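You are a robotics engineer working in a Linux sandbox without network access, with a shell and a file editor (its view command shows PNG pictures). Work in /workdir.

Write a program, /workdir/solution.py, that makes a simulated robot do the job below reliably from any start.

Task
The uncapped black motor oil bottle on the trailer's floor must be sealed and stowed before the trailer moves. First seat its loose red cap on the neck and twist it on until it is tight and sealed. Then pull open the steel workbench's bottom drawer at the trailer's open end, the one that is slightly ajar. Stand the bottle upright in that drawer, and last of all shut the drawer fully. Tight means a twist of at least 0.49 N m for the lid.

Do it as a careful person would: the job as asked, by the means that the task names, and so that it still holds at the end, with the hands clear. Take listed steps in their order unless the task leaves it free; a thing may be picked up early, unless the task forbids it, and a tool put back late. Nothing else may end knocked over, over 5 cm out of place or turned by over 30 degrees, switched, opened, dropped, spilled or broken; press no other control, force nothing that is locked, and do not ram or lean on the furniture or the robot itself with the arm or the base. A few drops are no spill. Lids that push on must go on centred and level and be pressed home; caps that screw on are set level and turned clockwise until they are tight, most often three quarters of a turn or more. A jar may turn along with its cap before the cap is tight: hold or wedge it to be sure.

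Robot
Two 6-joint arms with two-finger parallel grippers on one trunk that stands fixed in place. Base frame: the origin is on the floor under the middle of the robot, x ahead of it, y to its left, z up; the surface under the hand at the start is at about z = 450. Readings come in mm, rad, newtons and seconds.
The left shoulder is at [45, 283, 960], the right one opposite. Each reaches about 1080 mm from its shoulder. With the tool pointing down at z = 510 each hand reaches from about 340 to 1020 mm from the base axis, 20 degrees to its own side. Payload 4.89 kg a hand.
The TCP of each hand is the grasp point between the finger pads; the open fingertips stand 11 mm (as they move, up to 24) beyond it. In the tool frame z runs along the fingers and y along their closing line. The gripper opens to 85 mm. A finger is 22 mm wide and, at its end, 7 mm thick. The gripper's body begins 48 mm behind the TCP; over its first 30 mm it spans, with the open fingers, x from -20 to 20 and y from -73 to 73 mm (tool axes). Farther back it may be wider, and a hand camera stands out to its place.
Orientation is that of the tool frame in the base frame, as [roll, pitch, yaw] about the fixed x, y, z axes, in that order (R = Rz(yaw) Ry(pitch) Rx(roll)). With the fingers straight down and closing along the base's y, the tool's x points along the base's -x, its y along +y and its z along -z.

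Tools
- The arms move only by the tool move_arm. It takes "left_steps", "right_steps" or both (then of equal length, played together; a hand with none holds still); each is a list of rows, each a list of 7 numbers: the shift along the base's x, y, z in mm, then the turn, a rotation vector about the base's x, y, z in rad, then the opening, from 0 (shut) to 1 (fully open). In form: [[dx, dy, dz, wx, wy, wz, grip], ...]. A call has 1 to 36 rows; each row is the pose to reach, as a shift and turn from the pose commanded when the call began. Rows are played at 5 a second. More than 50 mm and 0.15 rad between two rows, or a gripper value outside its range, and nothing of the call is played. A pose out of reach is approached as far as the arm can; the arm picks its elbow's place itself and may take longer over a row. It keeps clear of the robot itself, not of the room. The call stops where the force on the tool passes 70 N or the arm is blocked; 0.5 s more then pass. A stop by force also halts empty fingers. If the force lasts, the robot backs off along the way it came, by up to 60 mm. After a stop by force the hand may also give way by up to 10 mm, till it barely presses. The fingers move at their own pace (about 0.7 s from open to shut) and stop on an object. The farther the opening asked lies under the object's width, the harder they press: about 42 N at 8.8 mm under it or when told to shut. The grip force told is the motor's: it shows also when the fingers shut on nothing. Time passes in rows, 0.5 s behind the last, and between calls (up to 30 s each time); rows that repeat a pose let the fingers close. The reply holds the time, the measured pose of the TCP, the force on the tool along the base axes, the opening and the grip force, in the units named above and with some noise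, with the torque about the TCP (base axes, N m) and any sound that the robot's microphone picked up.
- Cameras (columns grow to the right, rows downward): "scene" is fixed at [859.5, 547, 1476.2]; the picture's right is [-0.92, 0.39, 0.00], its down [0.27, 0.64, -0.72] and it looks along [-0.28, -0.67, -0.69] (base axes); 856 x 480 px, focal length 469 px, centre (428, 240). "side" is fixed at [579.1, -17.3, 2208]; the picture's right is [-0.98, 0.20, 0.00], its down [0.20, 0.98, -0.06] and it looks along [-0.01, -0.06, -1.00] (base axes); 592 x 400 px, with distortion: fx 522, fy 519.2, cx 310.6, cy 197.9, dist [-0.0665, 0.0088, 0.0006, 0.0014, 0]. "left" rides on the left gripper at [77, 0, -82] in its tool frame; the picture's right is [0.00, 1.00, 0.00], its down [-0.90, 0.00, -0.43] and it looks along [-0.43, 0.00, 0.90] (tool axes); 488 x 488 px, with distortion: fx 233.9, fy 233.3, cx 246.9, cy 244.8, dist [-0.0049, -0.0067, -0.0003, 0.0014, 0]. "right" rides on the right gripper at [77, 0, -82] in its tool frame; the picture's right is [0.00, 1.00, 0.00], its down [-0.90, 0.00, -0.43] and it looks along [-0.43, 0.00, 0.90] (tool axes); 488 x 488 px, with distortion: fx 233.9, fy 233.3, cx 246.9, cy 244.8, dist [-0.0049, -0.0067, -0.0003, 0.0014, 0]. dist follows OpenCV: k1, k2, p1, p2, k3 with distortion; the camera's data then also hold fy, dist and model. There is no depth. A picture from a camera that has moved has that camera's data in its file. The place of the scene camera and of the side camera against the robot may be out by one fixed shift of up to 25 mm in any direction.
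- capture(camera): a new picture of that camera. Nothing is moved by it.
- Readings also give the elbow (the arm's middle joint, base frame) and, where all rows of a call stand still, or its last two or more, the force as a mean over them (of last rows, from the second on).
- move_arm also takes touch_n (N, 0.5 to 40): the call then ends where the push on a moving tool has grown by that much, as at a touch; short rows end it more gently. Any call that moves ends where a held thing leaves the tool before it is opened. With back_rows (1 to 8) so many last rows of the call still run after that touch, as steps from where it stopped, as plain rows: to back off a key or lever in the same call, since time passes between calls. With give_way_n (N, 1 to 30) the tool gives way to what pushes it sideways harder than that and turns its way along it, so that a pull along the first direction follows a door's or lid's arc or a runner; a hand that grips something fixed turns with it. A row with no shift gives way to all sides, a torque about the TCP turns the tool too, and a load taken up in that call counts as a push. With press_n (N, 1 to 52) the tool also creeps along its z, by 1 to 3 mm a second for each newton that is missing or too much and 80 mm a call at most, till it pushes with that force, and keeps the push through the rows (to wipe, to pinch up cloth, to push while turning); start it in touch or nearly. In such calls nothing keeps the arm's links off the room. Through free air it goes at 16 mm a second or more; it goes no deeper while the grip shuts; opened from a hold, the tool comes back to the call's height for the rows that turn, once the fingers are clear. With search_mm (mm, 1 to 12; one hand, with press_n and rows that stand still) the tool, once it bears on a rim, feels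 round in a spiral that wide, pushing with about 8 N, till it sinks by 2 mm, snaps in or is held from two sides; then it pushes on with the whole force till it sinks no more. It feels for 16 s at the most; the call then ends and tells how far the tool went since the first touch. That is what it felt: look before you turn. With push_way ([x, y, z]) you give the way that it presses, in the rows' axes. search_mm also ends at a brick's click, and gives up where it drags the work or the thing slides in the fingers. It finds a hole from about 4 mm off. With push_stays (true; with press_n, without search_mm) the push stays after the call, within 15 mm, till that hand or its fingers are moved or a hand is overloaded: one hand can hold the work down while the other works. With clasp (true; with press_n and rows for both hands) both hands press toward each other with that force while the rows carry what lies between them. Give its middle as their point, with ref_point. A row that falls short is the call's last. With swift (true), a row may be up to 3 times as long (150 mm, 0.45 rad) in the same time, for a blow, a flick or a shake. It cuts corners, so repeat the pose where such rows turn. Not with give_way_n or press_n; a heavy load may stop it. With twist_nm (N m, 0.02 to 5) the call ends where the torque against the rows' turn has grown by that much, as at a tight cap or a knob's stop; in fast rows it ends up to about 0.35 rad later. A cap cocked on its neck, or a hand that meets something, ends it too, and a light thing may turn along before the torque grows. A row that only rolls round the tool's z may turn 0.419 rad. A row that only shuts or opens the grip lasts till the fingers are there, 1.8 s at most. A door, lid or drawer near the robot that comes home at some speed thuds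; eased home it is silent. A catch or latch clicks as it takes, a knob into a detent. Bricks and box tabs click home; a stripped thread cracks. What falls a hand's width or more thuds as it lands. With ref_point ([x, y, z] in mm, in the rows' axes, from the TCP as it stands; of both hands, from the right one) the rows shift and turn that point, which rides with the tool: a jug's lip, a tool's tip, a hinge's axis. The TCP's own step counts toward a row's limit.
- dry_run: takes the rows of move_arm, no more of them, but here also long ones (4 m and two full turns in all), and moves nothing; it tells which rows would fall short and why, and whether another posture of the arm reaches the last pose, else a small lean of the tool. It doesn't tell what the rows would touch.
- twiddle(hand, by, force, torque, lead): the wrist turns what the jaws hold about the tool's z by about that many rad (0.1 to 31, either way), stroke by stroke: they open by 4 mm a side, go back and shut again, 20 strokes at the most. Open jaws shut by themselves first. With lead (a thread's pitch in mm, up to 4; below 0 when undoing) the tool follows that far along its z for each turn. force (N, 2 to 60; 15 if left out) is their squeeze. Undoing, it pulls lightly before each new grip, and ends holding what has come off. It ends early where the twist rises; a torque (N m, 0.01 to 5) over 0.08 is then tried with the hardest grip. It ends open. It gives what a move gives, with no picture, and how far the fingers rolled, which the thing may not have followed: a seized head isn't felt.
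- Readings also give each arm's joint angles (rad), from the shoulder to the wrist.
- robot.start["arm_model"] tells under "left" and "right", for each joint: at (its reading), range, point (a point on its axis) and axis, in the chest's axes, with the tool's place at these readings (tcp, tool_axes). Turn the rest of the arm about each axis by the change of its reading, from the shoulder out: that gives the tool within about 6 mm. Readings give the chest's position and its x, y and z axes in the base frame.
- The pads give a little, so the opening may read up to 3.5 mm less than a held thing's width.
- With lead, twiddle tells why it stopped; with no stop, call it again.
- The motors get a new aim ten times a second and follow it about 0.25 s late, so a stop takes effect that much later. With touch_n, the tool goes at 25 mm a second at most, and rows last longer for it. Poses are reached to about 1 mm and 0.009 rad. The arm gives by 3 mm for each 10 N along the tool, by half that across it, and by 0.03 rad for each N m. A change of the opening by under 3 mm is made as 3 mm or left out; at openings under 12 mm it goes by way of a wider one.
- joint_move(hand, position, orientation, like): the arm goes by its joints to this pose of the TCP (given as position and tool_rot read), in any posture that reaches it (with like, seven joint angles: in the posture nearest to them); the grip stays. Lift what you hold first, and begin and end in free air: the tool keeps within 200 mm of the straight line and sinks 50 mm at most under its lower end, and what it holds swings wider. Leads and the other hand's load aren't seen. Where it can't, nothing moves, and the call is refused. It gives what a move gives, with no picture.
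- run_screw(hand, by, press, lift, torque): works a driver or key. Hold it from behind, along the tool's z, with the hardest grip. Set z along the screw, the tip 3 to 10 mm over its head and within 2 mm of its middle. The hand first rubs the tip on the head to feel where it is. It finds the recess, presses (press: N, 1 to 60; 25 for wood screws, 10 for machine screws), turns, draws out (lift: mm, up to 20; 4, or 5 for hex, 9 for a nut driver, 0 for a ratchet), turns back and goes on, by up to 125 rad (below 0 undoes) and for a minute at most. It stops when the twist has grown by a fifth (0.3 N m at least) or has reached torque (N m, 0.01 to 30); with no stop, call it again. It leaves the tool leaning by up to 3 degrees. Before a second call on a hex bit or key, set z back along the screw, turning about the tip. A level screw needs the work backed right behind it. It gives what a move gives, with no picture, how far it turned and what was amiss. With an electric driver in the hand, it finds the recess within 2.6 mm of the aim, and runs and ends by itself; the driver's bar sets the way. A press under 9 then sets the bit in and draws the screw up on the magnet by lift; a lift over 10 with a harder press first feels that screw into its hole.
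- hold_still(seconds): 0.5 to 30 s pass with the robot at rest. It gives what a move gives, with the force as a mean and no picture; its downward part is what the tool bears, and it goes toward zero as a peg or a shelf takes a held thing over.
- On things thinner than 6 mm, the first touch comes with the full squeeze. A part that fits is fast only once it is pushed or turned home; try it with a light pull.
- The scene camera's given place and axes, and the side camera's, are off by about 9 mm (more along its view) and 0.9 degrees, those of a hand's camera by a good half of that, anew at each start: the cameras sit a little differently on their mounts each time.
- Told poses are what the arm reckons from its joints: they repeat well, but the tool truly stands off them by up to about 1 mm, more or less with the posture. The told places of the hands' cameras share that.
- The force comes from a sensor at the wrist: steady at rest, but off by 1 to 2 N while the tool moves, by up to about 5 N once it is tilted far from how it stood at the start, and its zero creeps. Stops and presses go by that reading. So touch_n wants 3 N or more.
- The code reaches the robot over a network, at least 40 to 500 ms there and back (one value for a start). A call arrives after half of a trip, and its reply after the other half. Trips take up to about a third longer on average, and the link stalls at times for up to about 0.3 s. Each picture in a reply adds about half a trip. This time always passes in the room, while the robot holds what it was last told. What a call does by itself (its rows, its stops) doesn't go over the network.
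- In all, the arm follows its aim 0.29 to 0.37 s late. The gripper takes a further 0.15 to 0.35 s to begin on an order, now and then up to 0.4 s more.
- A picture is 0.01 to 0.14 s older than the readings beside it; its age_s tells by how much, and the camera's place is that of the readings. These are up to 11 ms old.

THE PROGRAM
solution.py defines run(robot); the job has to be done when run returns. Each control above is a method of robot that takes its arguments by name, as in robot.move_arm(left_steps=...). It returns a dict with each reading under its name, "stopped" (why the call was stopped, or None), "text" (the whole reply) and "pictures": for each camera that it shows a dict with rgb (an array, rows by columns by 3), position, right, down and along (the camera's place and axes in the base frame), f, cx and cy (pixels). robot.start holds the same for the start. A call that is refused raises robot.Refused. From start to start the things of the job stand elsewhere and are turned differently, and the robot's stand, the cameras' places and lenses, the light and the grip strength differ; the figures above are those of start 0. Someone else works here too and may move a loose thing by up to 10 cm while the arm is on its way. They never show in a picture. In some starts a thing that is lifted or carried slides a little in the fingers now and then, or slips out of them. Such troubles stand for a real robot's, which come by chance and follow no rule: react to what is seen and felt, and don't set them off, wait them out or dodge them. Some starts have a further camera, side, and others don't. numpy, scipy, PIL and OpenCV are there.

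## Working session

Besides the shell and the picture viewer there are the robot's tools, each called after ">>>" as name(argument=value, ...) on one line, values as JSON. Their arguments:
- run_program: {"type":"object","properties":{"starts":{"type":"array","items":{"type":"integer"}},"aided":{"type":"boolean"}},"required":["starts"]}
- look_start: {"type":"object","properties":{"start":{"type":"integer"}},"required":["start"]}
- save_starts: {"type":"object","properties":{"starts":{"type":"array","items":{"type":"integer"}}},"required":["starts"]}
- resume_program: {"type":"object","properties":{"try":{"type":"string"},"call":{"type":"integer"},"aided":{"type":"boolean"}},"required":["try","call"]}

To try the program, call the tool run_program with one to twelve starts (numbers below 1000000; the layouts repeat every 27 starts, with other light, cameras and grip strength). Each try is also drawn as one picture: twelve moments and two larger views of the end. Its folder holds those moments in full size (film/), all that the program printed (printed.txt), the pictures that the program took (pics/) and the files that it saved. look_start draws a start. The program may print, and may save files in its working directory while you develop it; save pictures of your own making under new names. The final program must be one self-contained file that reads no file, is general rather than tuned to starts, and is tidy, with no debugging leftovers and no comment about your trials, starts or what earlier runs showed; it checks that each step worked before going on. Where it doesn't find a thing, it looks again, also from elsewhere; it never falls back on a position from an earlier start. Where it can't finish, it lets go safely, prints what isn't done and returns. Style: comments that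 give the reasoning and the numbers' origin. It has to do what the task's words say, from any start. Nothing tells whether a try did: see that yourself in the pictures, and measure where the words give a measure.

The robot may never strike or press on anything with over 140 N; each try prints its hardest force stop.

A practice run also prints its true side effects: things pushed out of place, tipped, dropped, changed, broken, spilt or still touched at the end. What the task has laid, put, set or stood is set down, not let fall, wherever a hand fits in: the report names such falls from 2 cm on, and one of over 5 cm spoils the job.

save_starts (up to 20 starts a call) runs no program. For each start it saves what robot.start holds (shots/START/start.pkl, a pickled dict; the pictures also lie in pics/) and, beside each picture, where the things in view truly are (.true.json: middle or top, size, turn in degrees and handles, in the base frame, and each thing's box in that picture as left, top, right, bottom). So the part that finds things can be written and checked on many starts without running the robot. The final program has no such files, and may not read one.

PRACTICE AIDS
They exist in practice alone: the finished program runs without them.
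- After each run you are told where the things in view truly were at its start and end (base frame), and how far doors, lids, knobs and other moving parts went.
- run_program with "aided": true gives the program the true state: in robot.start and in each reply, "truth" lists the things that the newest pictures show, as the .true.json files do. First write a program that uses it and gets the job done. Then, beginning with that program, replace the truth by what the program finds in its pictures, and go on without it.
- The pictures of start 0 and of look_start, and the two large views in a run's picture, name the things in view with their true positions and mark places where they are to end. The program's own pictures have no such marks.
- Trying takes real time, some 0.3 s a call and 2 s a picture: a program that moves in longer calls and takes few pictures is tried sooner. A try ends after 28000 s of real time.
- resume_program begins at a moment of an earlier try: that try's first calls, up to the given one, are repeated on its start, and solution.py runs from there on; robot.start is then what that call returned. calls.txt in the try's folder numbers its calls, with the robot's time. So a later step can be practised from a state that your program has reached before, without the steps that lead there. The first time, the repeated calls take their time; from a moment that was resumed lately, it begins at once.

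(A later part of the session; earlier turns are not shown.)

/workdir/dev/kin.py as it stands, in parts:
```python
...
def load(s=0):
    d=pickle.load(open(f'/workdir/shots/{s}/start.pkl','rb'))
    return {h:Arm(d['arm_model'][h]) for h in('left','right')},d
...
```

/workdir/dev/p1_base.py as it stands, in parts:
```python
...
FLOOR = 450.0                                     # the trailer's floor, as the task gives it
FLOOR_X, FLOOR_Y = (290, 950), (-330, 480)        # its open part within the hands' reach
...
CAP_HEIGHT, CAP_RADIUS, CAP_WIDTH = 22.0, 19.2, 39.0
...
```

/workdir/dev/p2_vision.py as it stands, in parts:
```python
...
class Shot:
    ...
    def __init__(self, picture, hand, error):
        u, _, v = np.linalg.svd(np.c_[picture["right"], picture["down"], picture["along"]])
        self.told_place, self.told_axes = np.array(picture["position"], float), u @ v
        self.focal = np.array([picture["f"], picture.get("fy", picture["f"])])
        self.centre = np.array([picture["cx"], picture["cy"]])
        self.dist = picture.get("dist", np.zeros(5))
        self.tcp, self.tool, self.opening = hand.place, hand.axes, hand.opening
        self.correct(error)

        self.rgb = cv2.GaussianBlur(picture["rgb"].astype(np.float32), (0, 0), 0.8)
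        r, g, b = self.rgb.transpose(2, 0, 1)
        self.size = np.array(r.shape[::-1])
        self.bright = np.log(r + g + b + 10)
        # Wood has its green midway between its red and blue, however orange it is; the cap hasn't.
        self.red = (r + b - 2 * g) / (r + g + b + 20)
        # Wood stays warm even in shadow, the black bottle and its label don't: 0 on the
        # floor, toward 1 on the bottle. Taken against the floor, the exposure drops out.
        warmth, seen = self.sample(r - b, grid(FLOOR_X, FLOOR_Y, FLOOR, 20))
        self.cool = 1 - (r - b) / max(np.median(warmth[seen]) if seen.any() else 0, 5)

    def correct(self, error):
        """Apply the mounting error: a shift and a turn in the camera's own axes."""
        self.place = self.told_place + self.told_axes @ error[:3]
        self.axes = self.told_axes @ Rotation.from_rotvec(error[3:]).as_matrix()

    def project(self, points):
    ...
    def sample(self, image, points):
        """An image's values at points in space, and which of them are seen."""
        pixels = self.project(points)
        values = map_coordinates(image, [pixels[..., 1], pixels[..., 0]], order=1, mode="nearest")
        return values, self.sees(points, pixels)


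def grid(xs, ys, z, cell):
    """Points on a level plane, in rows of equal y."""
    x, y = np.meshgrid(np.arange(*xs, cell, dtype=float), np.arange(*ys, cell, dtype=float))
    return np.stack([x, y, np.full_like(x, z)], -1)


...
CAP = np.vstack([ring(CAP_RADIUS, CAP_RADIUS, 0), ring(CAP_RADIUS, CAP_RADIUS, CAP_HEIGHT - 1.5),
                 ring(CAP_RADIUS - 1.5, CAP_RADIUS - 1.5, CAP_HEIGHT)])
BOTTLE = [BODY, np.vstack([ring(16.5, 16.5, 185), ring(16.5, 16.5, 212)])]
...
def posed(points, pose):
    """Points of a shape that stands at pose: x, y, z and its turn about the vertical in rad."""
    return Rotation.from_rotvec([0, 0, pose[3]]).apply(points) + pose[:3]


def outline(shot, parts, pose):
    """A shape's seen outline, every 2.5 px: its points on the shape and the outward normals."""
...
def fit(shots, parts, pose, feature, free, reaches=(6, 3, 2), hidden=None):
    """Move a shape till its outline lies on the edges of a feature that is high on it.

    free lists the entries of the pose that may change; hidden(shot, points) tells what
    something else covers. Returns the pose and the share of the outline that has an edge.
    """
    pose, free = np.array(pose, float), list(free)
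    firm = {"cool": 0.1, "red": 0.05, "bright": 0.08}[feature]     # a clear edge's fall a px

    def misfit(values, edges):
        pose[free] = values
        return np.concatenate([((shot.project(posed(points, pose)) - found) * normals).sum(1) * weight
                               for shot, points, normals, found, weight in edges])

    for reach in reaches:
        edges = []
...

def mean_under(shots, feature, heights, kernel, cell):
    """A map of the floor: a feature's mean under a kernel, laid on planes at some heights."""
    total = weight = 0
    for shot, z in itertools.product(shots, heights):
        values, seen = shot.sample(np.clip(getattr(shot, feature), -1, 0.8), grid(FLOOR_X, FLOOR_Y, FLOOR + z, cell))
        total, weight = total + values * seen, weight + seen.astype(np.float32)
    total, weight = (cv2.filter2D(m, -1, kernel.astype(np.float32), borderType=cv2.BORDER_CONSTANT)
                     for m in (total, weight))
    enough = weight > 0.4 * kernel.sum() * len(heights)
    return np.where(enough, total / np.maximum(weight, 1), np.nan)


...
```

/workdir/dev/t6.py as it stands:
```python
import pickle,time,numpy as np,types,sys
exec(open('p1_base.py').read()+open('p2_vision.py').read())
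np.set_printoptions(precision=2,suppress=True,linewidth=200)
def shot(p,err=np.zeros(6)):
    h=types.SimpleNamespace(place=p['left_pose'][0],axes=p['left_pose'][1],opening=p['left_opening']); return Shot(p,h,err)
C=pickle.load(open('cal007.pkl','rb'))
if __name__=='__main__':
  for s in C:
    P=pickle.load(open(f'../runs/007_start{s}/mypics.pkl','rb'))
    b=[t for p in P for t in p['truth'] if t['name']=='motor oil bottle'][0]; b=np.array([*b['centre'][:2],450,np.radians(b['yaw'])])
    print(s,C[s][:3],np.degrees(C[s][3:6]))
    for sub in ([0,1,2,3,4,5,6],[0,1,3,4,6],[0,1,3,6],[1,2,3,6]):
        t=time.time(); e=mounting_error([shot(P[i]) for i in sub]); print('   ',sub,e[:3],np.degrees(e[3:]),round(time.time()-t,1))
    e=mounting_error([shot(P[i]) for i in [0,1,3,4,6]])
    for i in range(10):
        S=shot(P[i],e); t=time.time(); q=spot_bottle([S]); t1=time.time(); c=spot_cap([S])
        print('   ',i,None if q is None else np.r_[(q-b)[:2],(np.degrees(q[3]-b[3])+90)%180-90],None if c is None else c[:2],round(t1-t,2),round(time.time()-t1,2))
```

View /tmp/m.png

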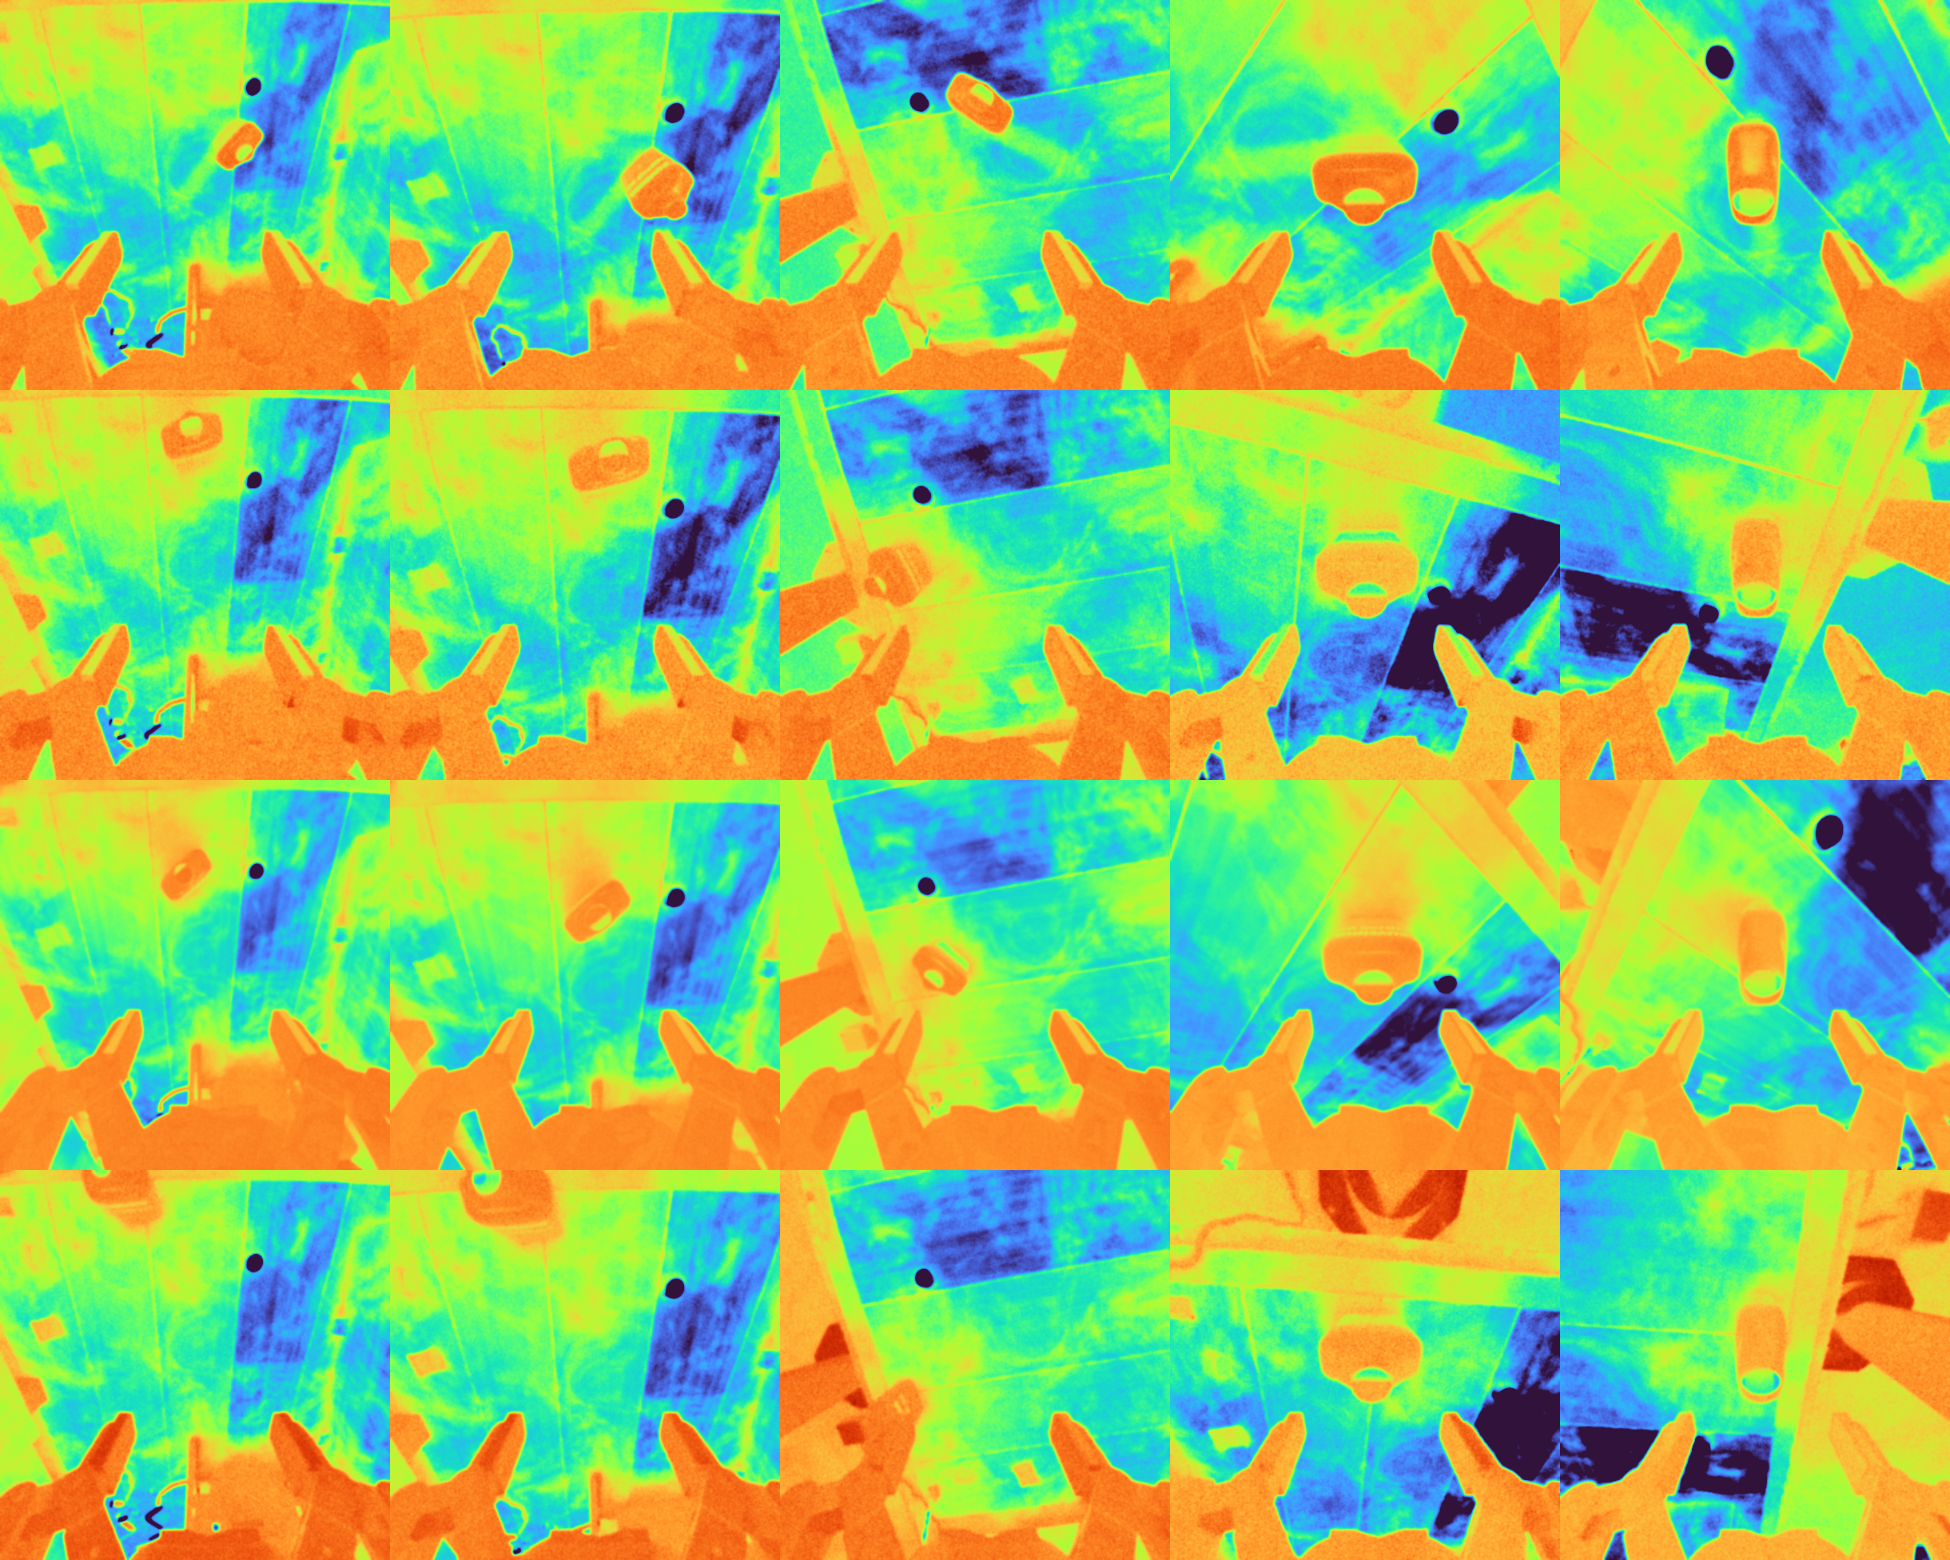

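```bash
cd /workdir/dev && python3 - <<'E'
s=open('p2_vision.py').read()
a=s.index("        # Wood stays warm"); b=s.index("    def correct")
s=s[:a]+'''        # Wood stays warm even in shadow, the black bottle doesn't. The scale runs from 0 on
        # the floor to 1 on the black gripper body at the picture's foot, so that exposure
        # and colour cast drop out.
        warmth, seen = self.sample(r - b, grid(FLOOR_X, FLOOR_Y, FLOOR, 20))
        wood, black = np.median(warmth[seen]) if seen.any() else 0, np.median((r - b)[-12:])
        self.black = (wood - (r - b)) / max(wood - black, 5)

'''+s[b:]
a=s.index("def mean_under")
s=s[:a]+'''class Plan:
    """A feature of some shots, laid on level planes over the floor and seen from above."""

    def __init__(self, shots, feature, heights, cell):
        self.cell, self.layers = cell, len(heights)
        self.total = self.weight = 0
        for shot, z in itertools.product(shots, heights):
            values, seen = shot.sample(getattr(shot, feature), grid(FLOOR_X, FLOOR_Y, FLOOR + z, cell))
            self.total, self.weight = self.total + np.clip(values, 0, 1) * seen, self.weight + seen.astype(np.float32)

    def mean(self, inside):
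        """The mean over a figure, given as inside(x, y), laid on each place; NaN where unseen."""
        steps = np.arange(-(130 // self.cell), 130 // self.cell + 1) * self.cell
        kernel = inside(*np.meshgrid(steps, steps)).astype(np.float32)
        total, weight = (cv2.filter2D(m, -1, kernel, borderType=cv2.BORDER_CONSTANT) for m in (self.total, self.weight))
        return np.where(weight > 0.4 * kernel.sum() * self.layers, total / np.maximum(weight, 1), np.nan)

    def peaks(self, score, count):
        """The highest peaks of a map, best first: their place on the floor and their cell."""
        score = np.nan_to_num(score, nan=-1)
        cells = np.argwhere(score == maximum_filter(score, 60 // self.cell))
        cells = cells[np.argsort(-score[tuple(cells.T)])[:count]]
        return [([FLOOR_X[0] + col * self.cell, FLOOR_Y[0] + row * self.cell, FLOOR], (row, col)) for row, col in cells]


def between(inner, outer):
    return lambda x, y: (np.hypot(x, y) >= inner) & (np.hypot(x, y) < outer)


def spot_cap(shots):
    """The pose of the cap on the floor, or None: a red disc with nothing red around it."""
    plan = Plan(shots, "red", [CAP_HEIGHT / 2], 3)
    contrast = plan.mean(between(0, 14)) - plan.mean(between(33, 45))
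    (place, cell), = plan.peaks(contrast, 1)
    if not contrast[cell] > 0.08:
        return None
    pose, support = fit(shots, [CAP], [*place, 0], "red", (0, 1))
    return pose if support > 0.5 else None


def spot_bottle(shots):
    """The pose of the bottle that stands on the floor, or None: a black column on the wood."""
    def footprint(turn):
        c, s = np.cos(turn), np.sin(turn)
        return lambda x, y: ((c * x + s * y) / 58) ** 4 + ((c * y - s * x) / 28.5) ** 4 < 1

    turns = np.radians(np.arange(0, 180, 15))
    plan = Plan(shots, "black", (5, 50, 100, 146), 5)
    filled = np.array([plan.mean(footprint(turn)) for turn in turns])
    contrast = filled.max(0) - 0.5 * Plan(shots, "black", [0], 5).mean(between(80, 130))
    best = None, 0.4
    for place, cell in plan.peaks(contrast, 3):
        if DEBUG: print('        ',place[:2],contrast[cell].round(2),filled.max(0)[cell].round(2),end=' ')
        if contrast[cell] > 0.3:
            turn = turns[filled[:, cell[0], cell[1]].argmax()]
            trials = [fit(shots, BOTTLE, [*place, turn + more], "black", (0, 1, 3), (12, 8, 5, 3, 2))
                      for more in (0, -0.5, 0.5)]
            if DEBUG: print([round(t[1],2) for t in trials],end='')
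            best = max([best] + trials, key=lambda trial: trial[1])
    if DEBUG: print()
    return best[0]


'''
s=s.replace('{"cool": 0.1,','{"black": 0.1,')
open('p2_vision.py','w').write(s)
E
cat > t8.py <<'E'
import t6
from t6 import *
t6.DEBUG=1
for s in C:
    P=pickle.load(open(f'../runs/007_start{s}/mypics.pkl','rb'))
    b=[t for p in P for t in p['truth'] if t['name']=='motor oil bottle'][0]; b=np.array([*b['centre'][:2],450,np.radians(b['yaw'])])
    print(s,b)
    for ii in ([0,1,3,4,6],[0],[2],[3],[6],[7],[8],[9]):
        S=[shot(P[i],C[s][:6]) for i in ii]; t=time.time(); q=spot_bottle(S); t1=time.time()
        print('   ',ii,None if q is None else np.r_[(q-b)[:2],(np.degrees(q[3]-b[3])+90)%180-90],round(t1-t,2))
E
python3 t8.py | sed 's/np.int64//g'
```

```text
0 [631.   198.   450.    -0.75]
         [(635), (205)] 0.77 0.84 [0.8, 0.8, 0.8]         [(290), (70)] 0.62 0.77 [0.26, 0.12, 0.26]         [(300), (-135)] 0.43 0.65 [0.23, 0.23, 0.24]
    [0, 1, 3, 4, 6] [-0.81 -0.09  0.38] 0.73
         [(640), (205)] 0.79 0.84 [0.88, 0.88, 0.88]         [(380), (-70)] 0.43 0.61 [0.06, 0.34, 0.15]         [(345), (-260)] 0.37 0.6 [0.04, 0.05, 0.07]
    [0] [-0.97 -0.14  0.32] 0.24
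         [(715), (255)] 0.83 0.98 [0.22, 0.28, 0.27]         [(335), (-125)] 0.42 0.63 [0.04, 0.09, 0.03]         [(335), (-210)] 0.36 0.58 [0.04, 0.07, 0.02]
    [2] None 0.27
         [(635), (205)] 0.83 0.88 [0.69, 0.69, 0.69]         [(290), (65)] 0.66 0.81 [0.22, 0.46, 0.39]         [(385), (-75)] 0.45 0.61 [0.15, 0.07, 0.35]
    [3] [-0.66  0.02  0.43] 0.23
         [(290), (105)] 0.74 0.79 [0.28, 0.32, 0.3]         [(290), (-155)] 0.51 0.68 [0.09, 0.11, 0.15]         [(320), (-270)] 0.43 0.6 [0.13, 0.24, 0.27]
    [6] None 0.24
         [(645), (215)] 0.69 0.88 [0.17, 0.16, 0.74]         [(480), (150)] 0.45 0.59 [0.37, 0.1, 0.15]         [(540), (35)] 0.38 0.51 [0.0, 0.02, 0.0]
    [7] [-0.76  0.12  1.48] 0.28
         [(635), (195)] 0.76 0.84 [0.82, 0.82, 0.82]         [(360), (130)] 0.35 0.54 [0.05, 0.02, 0.01]         [(425), (-25)] 0.31 0.51 [0.05, 0.06, 0.06]
    [8] [ 0.05 -0.5   0.68] 0.26
         [(615), (175)] 0.69 0.87 [0.17, 0.27, 0.16]         [(395), (135)] 0.4 0.64 [0.04, 0.02, 0.06]         [(495), (-15)] 0.2 0.45 
    [9] None 0.19
1 [438.   90.  450.    1.8]
         [(435), (90)] 0.67 0.91 [0.6, 0.6, 0.6]         [(290), (65)] 0.52 0.88 [0.12, 0.18, 0.12]         [(305), (-305)] 0.44 0.67 [0.33, 0.17, 0.34]
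    [0, 1, 3, 4, 6] [ 0.72 -0.37 -0.1 ] 0.73
         [(430), (90)] 0.66 0.91 [0.58, 0.58, 0.58]         [(345), (-265)] 0.4 0.66 [0.09, 0.12, 0.14]         [(350), (-95)] 0.38 0.64 [0.11, 0.12, 0.15]
    [0] [ 0.65 -0.33  0.46] 0.23
         [(435), (90)] 0.7 0.94 [0.57, 0.56, 0.56]         [(325), (-140)] 0.41 0.67 [0.09, 0.08, 0.13]         [(325), (-205)] 0.4 0.66 [0.12, 0.14, 0.24]
    [2] [-0.36 -0.52  0.28] 0.26
         [(420), (90)] 0.62 0.93 [0.68, 0.67, 0.67]         [(400), (-80)] 0.36 0.68 [0.24, 0.21, 0.19]         [(460), (-185)] 0.36 0.6 [0.0, 0.32, 0.07]
    [3] [ 1.68  0.14 -1.74] 0.22
         [(435), (90)] 0.86 0.98 [0.78, 0.78, 0.78]         [(290), (105)] 0.62 0.87 [0.37, 0.32, 0.37]         [(290), (-165)] 0.5 0.64 [0.28, 0.27, 0.27]
    [6] [ 0.19 -1.03  0.22] 0.27
         [(455), (90)] 0.63 0.9 [0.31, 0.62, 0.24]         [(290), (95)] 0.52 0.78 [0.14, 0.12, 0.17]         [(305), (-130)] 0.46 0.62 [0.28, 0.16, 0.16]
    [7] [ 0.58  0.13 -0.65] 0.32
         [(435), (95)] 0.71 0.88 [0.65, 0.19, 0.65]         [(290), (10)] 0.5 0.77 [0.27, 0.33, 0.11]         [(295), (165)] 0.3 0.57 
    [8] [-0.11  0.85  0.38] 0.21
         [(425), (85)] 0.67 0.84 [0.21, 0.24, 0.17]         [(320), (-160)] 0.38 0.51 [0.23, 0.21, 0.38]         [(460), (-190)] 0.14 0.23 
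    [9] None 0.22
3 [708.   229.   450.    -3.14]
         [(720), (245)] 0.8 0.86 [0.89, 0.89, 0.89]         [(290), (80)] 0.65 0.77 [0.21, 0.07, 0.21]         [(300), (-130)] 0.45 0.65 [0.19, 0.21, 0.19]
    [0, 1, 3, 4, 6] [-0.78 -0.69 -0.26] 0.64
         [(720), (240)] 0.79 0.85 [0.89, 0.89, 0.89]         [(385), (-65)] 0.39 0.54 [0.14, 0.34, 0.2]         [(340), (-260)] 0.36 0.57 [0.02, 0.06, 0.02]
    [0] [-1.89 -0.57 -0.14] 0.26
         [(740), (270)] 0.87 0.92 [0.47, 0.49, 0.37]         [(330), (-140)] 0.41 0.61 [0.09, 0.03, 0.05]         [(330), (110)] 0.34 0.44 [0.02, 0.06, 0.03]
    [2] [ 33.64  33.64 -42.02] 0.27
         [(720), (240)] 0.81 0.87 [0.81, 0.23, 0.81]         [(290), (75)] 0.67 0.83 [0.09, 0.31, 0.23]         [(300), (400)] 0.32 0.34 [0.31, 0.29, 0.3]
    [3] [-0.73 -0.53  0.14] 0.25
         [(290), (100)] 0.67 0.72 [0.28, 0.17, 0.27]         [(300), (-135)] 0.48 0.63 [0.14, 0.07, 0.14]         [(320), (-270)] 0.42 0.57 [0.11, 0.12, 0.13]
    [6] None 0.23
         [(705), (250)] 0.73 0.9 [0.78, 0.49, 0.78]         [(480), (90)] 0.45 0.6 [0.02, 0.0, 0.0]         [(935), (125)] 0.15 0.19 
    [7] [-1.03 -0.73 -0.14] 0.19
         [(710), (230)] 0.86 0.92 [0.82, 0.82, 0.82]         [(525), (130)] 0.4 0.51 [0.03, 0.01, 0.04]         [(700), (-80)] 0.16 0.22 
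    [8] [-0.78  0.73 -0.15] 0.19
         [(710), (205)] 0.72 0.89 [0.22, 0.87, 0.72]         [(380), (150)] 0.47 0.65 [0.0, 0.0, 0.02]         [(460), (155)] 0.44 0.57 [0.0, 0.09, 0.0]
    [9] [ 0.41  1.08 -0.1 ] 0.24
6 [518.    69.   450.    -0.91]
         [(510), (60)] 0.69 0.9 [0.54, 0.54, 0.54]         [(290), (110)] 0.59 0.82 [0.05, 0.17, 0.05]         [(300), (-145)] 0.42 0.64 [0.2, 0.21, 0.21]
    [0, 1, 3, 4, 6] [-0.05 -0.58  0.71] 0.68
         [(515), (65)] 0.75 0.95 [0.55, 0.55, 0.55]         [(335), (-125)] 0.39 0.67 [0.02, 0.02, 0.02]         [(335), (-210)] 0.36 0.62 [0.0, 0.0, 0.0]
    [0] [-0.65 -0.9   0.21] 0.2
         [(520), (65)] 0.77 0.94 [0.71, 0.71, 0.71]         [(320), (-145)] 0.43 0.68 [0.36, 0.01, 0.36]         [(325), (85)] 0.4 0.67 [0.47, 0.02, 0.02]
    [2] [ 0.06 -0.17  0.25] 0.25
         [(505), (55)] 0.66 0.89 [0.6, 0.6, 0.26]         [(290), (125)] 0.64 0.89 [0.08, 0.17, 0.11]         [(300), (400)] 0.36 0.39 [0.3, 0.3, 0.3]
    [3] [ 0.79 -0.19 -0.41] 0.24
         [(515), (60)] 0.78 0.91 [0.68, 0.68, 0.68]         [(290), (120)] 0.63 0.72 [0.16, 0.23, 0.13]         [(290), (-170)] 0.42 0.51 [0.09, 0.12, 0.12]
    [6] [ 3.33 -3.98  0.65] 0.26
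         [(525), (75)] 0.63 0.93 [0.64, 0.64, 0.64]         [(290), (95)] 0.5 0.73 [0.05, 0.26, 0.09]         [(380), (-65)] 0.39 0.64 [0.17, 0.36, 0.19]
    [7] [-0.66 -0.33  0.4 ] 0.29
         [(515), (65)] 0.76 0.93 [0.69, 0.69, 0.66]         [(290), (100)] 0.62 0.84 [0.26, 0.28, 0.06]         [(305), (-160)] 0.46 0.68 [0.23, 0.09, 0.23]
    [8] [ 0.67 -1.12  0.19] 0.31
         [(500), (50)] 0.68 0.9 [0.14, 0.16, 0.39]         [(350), (-50)] 0.41 0.68 [0.07, 0.09, 0.11]         [(315), (170)] 0.31 0.46 [0.1, 0.33, 0.12]
    [9] None 0.29
13 [698.    57.   450.    -0.87]
         [(700), (55)] 0.77 0.89 [0.78, 0.78, 0.78]         [(290), (120)] 0.65 0.77 [0.24, 0.23, 0.11]         [(290), (455)] 0.53 0.56 [0.35, 0.36, 0.35]
    [0, 1, 3, 4, 6] [-1.48 -0.3   0.66] 0.73
         [(705), (55)] 0.72 0.84 [0.69, 0.69, 0.69]         [(365), (-45)] 0.38 0.53 [0.28, 0.25, 0.27]         [(665), (-330)] 0.34 0.35 [0.22, 0.2, 0.42]
    [0] [-0.95 -0.12  1.14] 0.25
         [(715), (65)] 0.74 0.91 [0.84, 0.84, 0.26]         [(320), (-145)] 0.39 0.57 [0.06, 0.03, 0.06]         [(325), (110)] 0.38 0.51 [0.09, 0.1, 0.05]
    [2] [-0.85 -0.28  0.64] 0.28
         [(700), (50)] 0.78 0.89 [0.81, 0.81, 0.81]         [(290), (120)] 0.72 0.85 [0.15, 0.15, 0.1]         [(300), (400)] 0.72 0.75 [0.28, 0.28, 0.28]
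    [3] [-1.05 -0.72  0.59] 0.24
         [(290), (120)] 0.58 0.62 [0.25, 0.21, 0.23]         [(290), (-135)] 0.43 0.54 [0.2, 0.1, 0.17]         [(290), (395)] 0.3 0.3 
    [6] None 0.2
         [(705), (65)] 0.68 0.93 [0.68, 0.68, 0.68]         [(425), (110)] 0.27 0.39          [(930), (95)] 0.03 0.14 
    [7] [-0.38  0.26  0.96] 0.11
         [(700), (50)] 0.8 0.92 [0.81, 0.81, 0.81]         [(440), (-55)] 0.37 0.57 [0.38, 0.32, 0.32]         [(475), (-175)] 0.3 0.44 [0.07, 0.06, 0.14]
    [8] [ 0.04 -0.43  0.54] 0.26
         [(680), (40)] 0.71 0.91 [0.14, 0.71, 0.66]         [(440), (-35)] 0.41 0.67 [0.2, 0.21, 0.17]         [(455), (170)] 0.17 0.23 
    [9] [-0.61 -1.14  0.91] 0.2
20 [381.   -46.   450.     1.64]
         [(360), (-45)] 0.67 0.84 [0.16, 0.18, 0.5]         [(290), (125)] 0.63 0.75 [0.2, 0.2, 0.1]         [(290), (420)] 0.5 0.51 [0.33, 0.33, 0.33]
    [0, 1, 3, 4, 6] [0.15 0.38 0.3 ] 0.79
         [(355), (-65)] 0.66 0.86 [0.22, 0.46, 0.35]         [(670), (-330)] 0.38 0.39 [0.21, 0.22, 0.38]         [(550), (55)] 0.28 0.36 
    [0] [ 0.91  0.16 -0.22] 0.19
         [(345), (-35)] 0.69 0.91 [0.19, 0.13, 0.17]         [(325), (120)] 0.38 0.53 [0.32, 0.05, 0.02]         [(665), (-330)] 0.34 0.36 [0.22, 0.39, 0.38]
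    [2] None 0.27
         [(290), (130)] 0.73 0.87 [0.17, 0.17, 0.11]         [(370), (-20)] 0.69 0.89 [0.64, 0.51, 0.89]         [(295), (395)] 0.65 0.68 [0.28, 0.28, 0.27]
    [3] [-0.49  0.81 -0.77] 0.26
         [(350), (-50)] 0.64 0.74 [0.13, 0.16, 0.51]         [(290), (120)] 0.54 0.58 [0.18, 0.25, 0.16]         [(290), (-250)] 0.34 0.5 [0.13, 0.11, 0.11]
    [6] [-0.47  0.82 -2.71] 0.3
         [(395), (-45)] 0.66 0.92 [0.66, 0.66, 0.66]         [(290), (-250)] 0.35 0.44 [0.19, 0.13, 0.09]         [(290), (115)] 0.28 0.34 
    [7] [0.03 0.43 0.65] 0.23
         [(380), (-40)] 0.75 0.9 [0.6, 0.61, 0.59]         [(290), (-145)] 0.57 0.81 [0.08, 0.12, 0.06]         [(290), (115)] 0.4 0.57 [0.18, 0.14, 0.17]
    [8] [-0.51  0.8  -0.84] 0.27
         [(345), (-60)] 0.82 0.96 [0.22, 0.13, 0.13]         [(290), (115)] 0.51 0.67 [0.33, 0.15, 0.13]         [(540), (20)] 0.2 0.22 
    [9] None 0.21
```

```bash
cd /workdir/dev && python3 - <<'E'
s=open('p2_vision.py').read()
a=s.index("def spot_bottle")
s=s[:a]+'''def spot_bottle(shots):
    """The pose of the bottle that stands on the floor, or None.

    A black column on the wood gives its place roughly; shadows and the oil in its neck throw
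    that off by up to 5 cm, so its outline is then tried all around there, at every turn.
    """
    plan = Plan(shots, "black", (5, 50, 100, 146), 5)
    column = plan.mean(between(0, 35))
    contrast = column - 0.5 * Plan(shots, "black", [0], 5).mean(between(80, 130))
    shifts = grid((-80, 81), (-80, 81), 0, 5).reshape(-1, 1, 3)
    slopes = [np.gradient(cv2.GaussianBlur(np.clip(shot.black, -0.5, 1), (0, 0), 2)) for shot in shots]

    def best_shift(pose):
        votes = [np.zeros((len(shifts), 1))]
        for shot, (down, right) in zip(shots, slopes):
            points, normals = (a[::4] for a in outline(shot, BOTTLE, pose))
            u, v = np.clip(shot.project(posed(points, pose) + shifts), 0, shot.size - 1).round().astype(int).T
            votes.append(np.clip(-(right[v, u].T * normals[:, 0] + down[v, u].T * normals[:, 1]), -0.04, 0.04))
        score = np.hstack(votes).mean(1)
        return score.max(), pose + [*shifts[score.argmax(), 0], 0]

    best = None, 0.5
    for place, cell in plan.peaks(contrast, 3):
        if DEBUG: print('        ',place[:2],contrast[cell].round(2),column[cell].round(2),end=' ')
        if column[cell] > 0.65:
            tried = [best_shift(np.array([*place, turn])) for turn in np.radians(np.arange(0, 180, 15))]
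            rough = max(tried, key=lambda trial: trial[0])[1]
            found = fit(shots, BOTTLE, rough, "black", (0, 1, 3))
            if DEBUG: print(round(max(t[0] for t in tried),3),round(found[1],2),end='')
            best = max(best, found, key=lambda trial: trial[1])
    if DEBUG: print()
    return best[0]


'''
open('p2_vision.py','w').write(s)
E
python3 t8.py | sed 's/np.int64//g;s/  */ /g'
```

```text
0 [631. 198. 450. -0.75]
 [(650), (195)] 0.79 0.85 0.037 0.8 [(290), (80)] 0.65 0.79 0.017 0.26 [(300), (-305)] 0.44 0.67 0.023 0.35
 [0, 1, 3, 4, 6] [-0.81 -0.09 0.38] 0.55
 [(645), (200)] 0.77 0.82 0.038 0.88 [(390), (-60)] 0.44 0.62 [(340), (-255)] 0.39 0.63 
 [0] [-0.97 -0.14 0.32] 0.05
 [(700), (235)] 0.83 0.98 0.038 0.96 [(335), (-120)] 0.43 0.63 [(380), (-60)] 0.41 0.57 
 [2] [-1.15 -0.13 0.12] 0.05
 [(650), (190)] 0.83 0.89 0.036 0.69 [(290), (75)] 0.7 0.84 0.027 0.76 [(385), (-75)] 0.45 0.62 
 [3] [-405.36 -152.57 -45.51] 0.1
 [(290), (115)] 0.77 0.81 0.019 0.23 [(295), (-150)] 0.53 0.69 0.015 0.23 [(315), (-265)] 0.43 0.59 
 [6] None 0.11
 [(645), (215)] 0.7 0.89 0.033 0.75 [(470), (145)] 0.45 0.6 [(540), (40)] 0.39 0.52 
 [7] [-0.77 0.1 1.25] 0.07
 [(620), (205)] 0.78 0.88 0.038 0.82 [(355), (130)] 0.34 0.53 [(425), (-25)] 0.31 0.51 
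 [8] [ 0.05 -0.5 0.68] 0.07
 [(635), (155)] 0.71 0.88 0.026 0.69 [(380), (130)] 0.41 0.64 [(580), (460)] 0.21 0.21 
 [9] [-0.3 -0.31 -0.71] 0.07
1 [438. 90. 450. 1.8]
 [(435), (85)] 0.66 0.91 0.032 0.6 [(290), (70)] 0.52 0.89 0.013 0.23 [(300), (-310)] 0.48 0.7 0.025 0.38
 [0, 1, 3, 4, 6] [ 0.72 -0.37 -0.1 ] 0.55
 [(440), (65)] 0.64 0.92 0.028 0.58 [(425), (115)] 0.63 0.88 0.028 0.58 [(340), (-260)] 0.43 0.69 0.014 0.09
 [0] [ 0.65 -0.33 0.46] 0.13
 [(435), (70)] 0.69 0.95 0.032 0.56 [(330), (55)] 0.44 0.8 0.022 0.1 [(325), (-125)] 0.41 0.67 0.017 0.27
 [2] [-0.41 -0.52 -0.13] 0.15
 [(420), (85)] 0.62 0.93 0.031 0.67 [(460), (-185)] 0.37 0.61 [(405), (-55)] 0.37 0.7 0.026 0.0
 [3] [ 1.68 0.16 -1.71] 0.08
 [(435), (90)] 0.85 0.97 0.036 0.78 [(290), (90)] 0.63 0.89 0.019 0.3 [(295), (-160)] 0.52 0.67 0.018 0.29
 [6] [ 0.18 -1.03 0.23] 0.14
 [(450), (120)] 0.62 0.87 0.024 0.3 [(310), (85)] 0.55 0.78 0.02 0.17 [(305), (-155)] 0.48 0.62 
 [7] None 0.14
 [(440), (85)] 0.76 0.94 0.032 0.65 [(290), (10)] 0.52 0.79 0.023 0.56 [(295), (160)] 0.3 0.59 
 [8] [-0.11 0.85 0.39] 0.13
 [(420), (70)] 0.72 0.9 0.028 0.43 [(295), (35)] 0.42 0.73 0.03 0.55 [(315), (-170)] 0.41 0.54 
 [9] [-230.12 -64.38 37.38] 0.12
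3 [708. 229. 450. -3.14]
 [(715), (245)] 0.82 0.89 0.039 0.89 [(290), (90)] 0.67 0.79 0.014 0.2 [(295), (-115)] 0.45 0.66 0.013 0.24
 [0, 1, 3, 4, 6] [-0.78 -0.69 -0.26] 0.57
 [(725), (240)] 0.81 0.88 0.037 0.89 [(390), (-55)] 0.4 0.54 [(340), (-260)] 0.38 0.59 
 [0] [-1.89 -0.57 -0.14] 0.05
 [(740), (275)] 0.88 0.93 0.037 0.97 [(330), (-135)] 0.43 0.62 [(385), (-55)] 0.38 0.52 
 [2] [-1.76 -1.22 -1.48] 0.05
 [(700), (240)] 0.83 0.89 0.036 0.81 [(290), (85)] 0.7 0.86 0.021 0.62 [(415), (-50)] 0.33 0.48 
 [3] [-0.73 -0.53 0.14] 0.1
 [(290), (120)] 0.69 0.74 0.019 0.24 [(295), (-150)] 0.48 0.64 [(320), (-270)] 0.42 0.58 
 [6] None 0.06
 [(705), (250)] 0.74 0.92 0.034 0.78 [(475), (90)] 0.46 0.61 [(940), (125)] 0.16 0.21 
 [7] [-1.04 -0.72 -0.16] 0.08
 [(695), (230)] 0.89 0.96 0.039 0.82 [(525), (160)] 0.41 0.5 [(535), (85)] 0.4 0.5 
 [8] [-0.78 0.73 -0.15] 0.07
 [(710), (205)] 0.73 0.9 0.038 0.87 [(375), (145)] 0.48 0.65 0.028 0.79 [(445), (165)] 0.44 0.58 
 [9] [ 0.41 1.08 -0.1 ] 0.11
6 [518. 69. 450. -0.91]
 [(525), (45)] 0.7 0.9 0.023 0.54 [(290), (100)] 0.61 0.84 0.013 0.17 [(295), (-135)] 0.42 0.65 
 [0, 1, 3, 4, 6] [-0.05 -0.58 0.71] 0.42
 [(530), (45)] 0.74 0.94 0.03 0.55 [(335), (-120)] 0.4 0.67 0.013 0.55 [(330), (-250)] 0.36 0.61 
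 [0] [-216.79 -240.77 -38.71] 0.08
 [(525), (55)] 0.76 0.94 0.03 0.71 [(320), (-140)] 0.44 0.68 0.012 0.35 [(325), (85)] 0.41 0.68 0.017 0.43
 [2] [ 0.06 -0.17 0.25] 0.14
 [(290), (105)] 0.65 0.92 0.015 0.4 [(525), (35)] 0.65 0.87 0.022 0.26 [(480), (80)] 0.63 0.89 0.022 0.26
 [3] None 0.17
 [(505), (75)] 0.83 0.96 0.033 0.68 [(290), (120)] 0.67 0.75 0.02 0.18 [(290), (-160)] 0.44 0.54 
 [6] [ 3.33 -3.99 0.66] 0.1
 [(535), (55)] 0.65 0.92 0.027 0.64 [(290), (70)] 0.5 0.76 0.016 0.19 [(290), (140)] 0.48 0.67 0.013 0.24
 [7] [-0.66 -0.33 0.4 ] 0.21
 [(510), (75)] 0.8 0.98 0.029 0.68 [(290), (95)] 0.64 0.86 0.016 0.31 [(300), (-160)] 0.49 0.71 0.02 0.3
 [8] [ 0.66 -1.11 0.2 ] 0.19
 [(520), (30)] 0.68 0.88 0.022 0.62 [(330), (-50)] 0.4 0.7 0.026 0.53 [(310), (35)] 0.4 0.73 0.026 0.37
 [9] [ 0.09 -0.67 -0.35] 0.15
13 [698. 57. 450. -0.87]
 [(695), (60)] 0.8 0.93 0.037 0.78 [(290), (110)] 0.67 0.78 0.012 0.23 [(290), (435)] 0.54 0.56 
 [0, 1, 3, 4, 6] [-1.48 -0.3 0.66] 0.4
 [(695), (65)] 0.77 0.89 0.034 0.69 [(580), (35)] 0.39 0.54 [(385), (-50)] 0.39 0.53 
 [0] [-0.95 -0.13 1.14] 0.05
 [(705), (65)] 0.75 0.92 0.037 0.84 [(325), (-125)] 0.39 0.56 [(325), (-35)] 0.38 0.54 
 [2] [-0.85 -0.28 0.64] 0.05
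 [(690), (60)] 0.83 0.95 0.037 0.81 [(290), (120)] 0.73 0.86 0.012 0.32 [(295), (395)] 0.7 0.74 0.018 0.38
 [3] [-1.05 -0.72 0.59] 0.15
 [(290), (120)] 0.59 0.64 [(290), (-155)] 0.44 0.54 [(290), (395)] 0.29 0.29 
 [6] None 0.02
 [(690), (80)] 0.7 0.94 0.032 0.68 [(595), (15)] 0.43 0.63 [(415), (110)] 0.28 0.4 
 [7] [-0.38 0.26 0.96] 0.07
 [(690), (60)] 0.83 0.97 0.037 0.81 [(440), (-55)] 0.38 0.59 [(590), (35)] 0.37 0.58 
 [8] [ 0.04 -0.43 0.54] 0.07
 [(700), (25)] 0.72 0.9 0.037 0.71 [(435), (-35)] 0.44 0.69 0.026 0.0 [(450), (175)] 0.18 0.23 
 [9] [-0.71 -1.2 1.62] 0.09
20 [381. -46. 450. 1.64]
 [(365), (-40)] 0.68 0.85 0.027 0.5 [(290), (120)] 0.63 0.76 0.013 0.22 [(290), (420)] 0.5 0.51 
 [0, 1, 3, 4, 6] None 0.42
 [(350), (-40)] 0.66 0.88 0.028 0.45 [(670), (-330)] 0.39 0.41 [(550), (60)] 0.3 0.38 
 [0] None 0.06
 [(345), (-35)] 0.71 0.94 0.027 0.49 [(325), (130)] 0.38 0.52 [(660), (-330)] 0.37 0.38 
 [2] None 0.06
 [(290), (125)] 0.74 0.88 0.012 0.17 [(380), (-25)] 0.74 0.93 0.032 0.86 [(295), (395)] 0.64 0.67 0.018 0.27
 [3] [-0.47 0.83 -0.91] 0.13
 [(360), (-50)] 0.66 0.76 0.029 0.57 [(290), (120)] 0.55 0.59 [(290), (-250)] 0.33 0.48 
 [6] [-0.02 0.04 -0.26] 0.05
 [(390), (-65)] 0.67 0.92 0.027 0.66 [(290), (-250)] 0.34 0.43 [(290), (90)] 0.27 0.4 
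 [7] [0.04 0.42 0.54] 0.07
 [(380), (-55)] 0.81 0.98 0.031 0.6 [(290), (-130)] 0.57 0.83 0.017 0.11 [(290), (100)] 0.38 0.59 
 [8] [-0.53 0.78 -0.83] 0.13
 [(355), (-65)] 0.84 0.97 0.02 0.28 [(290), (100)] 0.52 0.69 0.021 0.15 [(535), (15)] 0.22 0.24 
 [9] None 0.11
```

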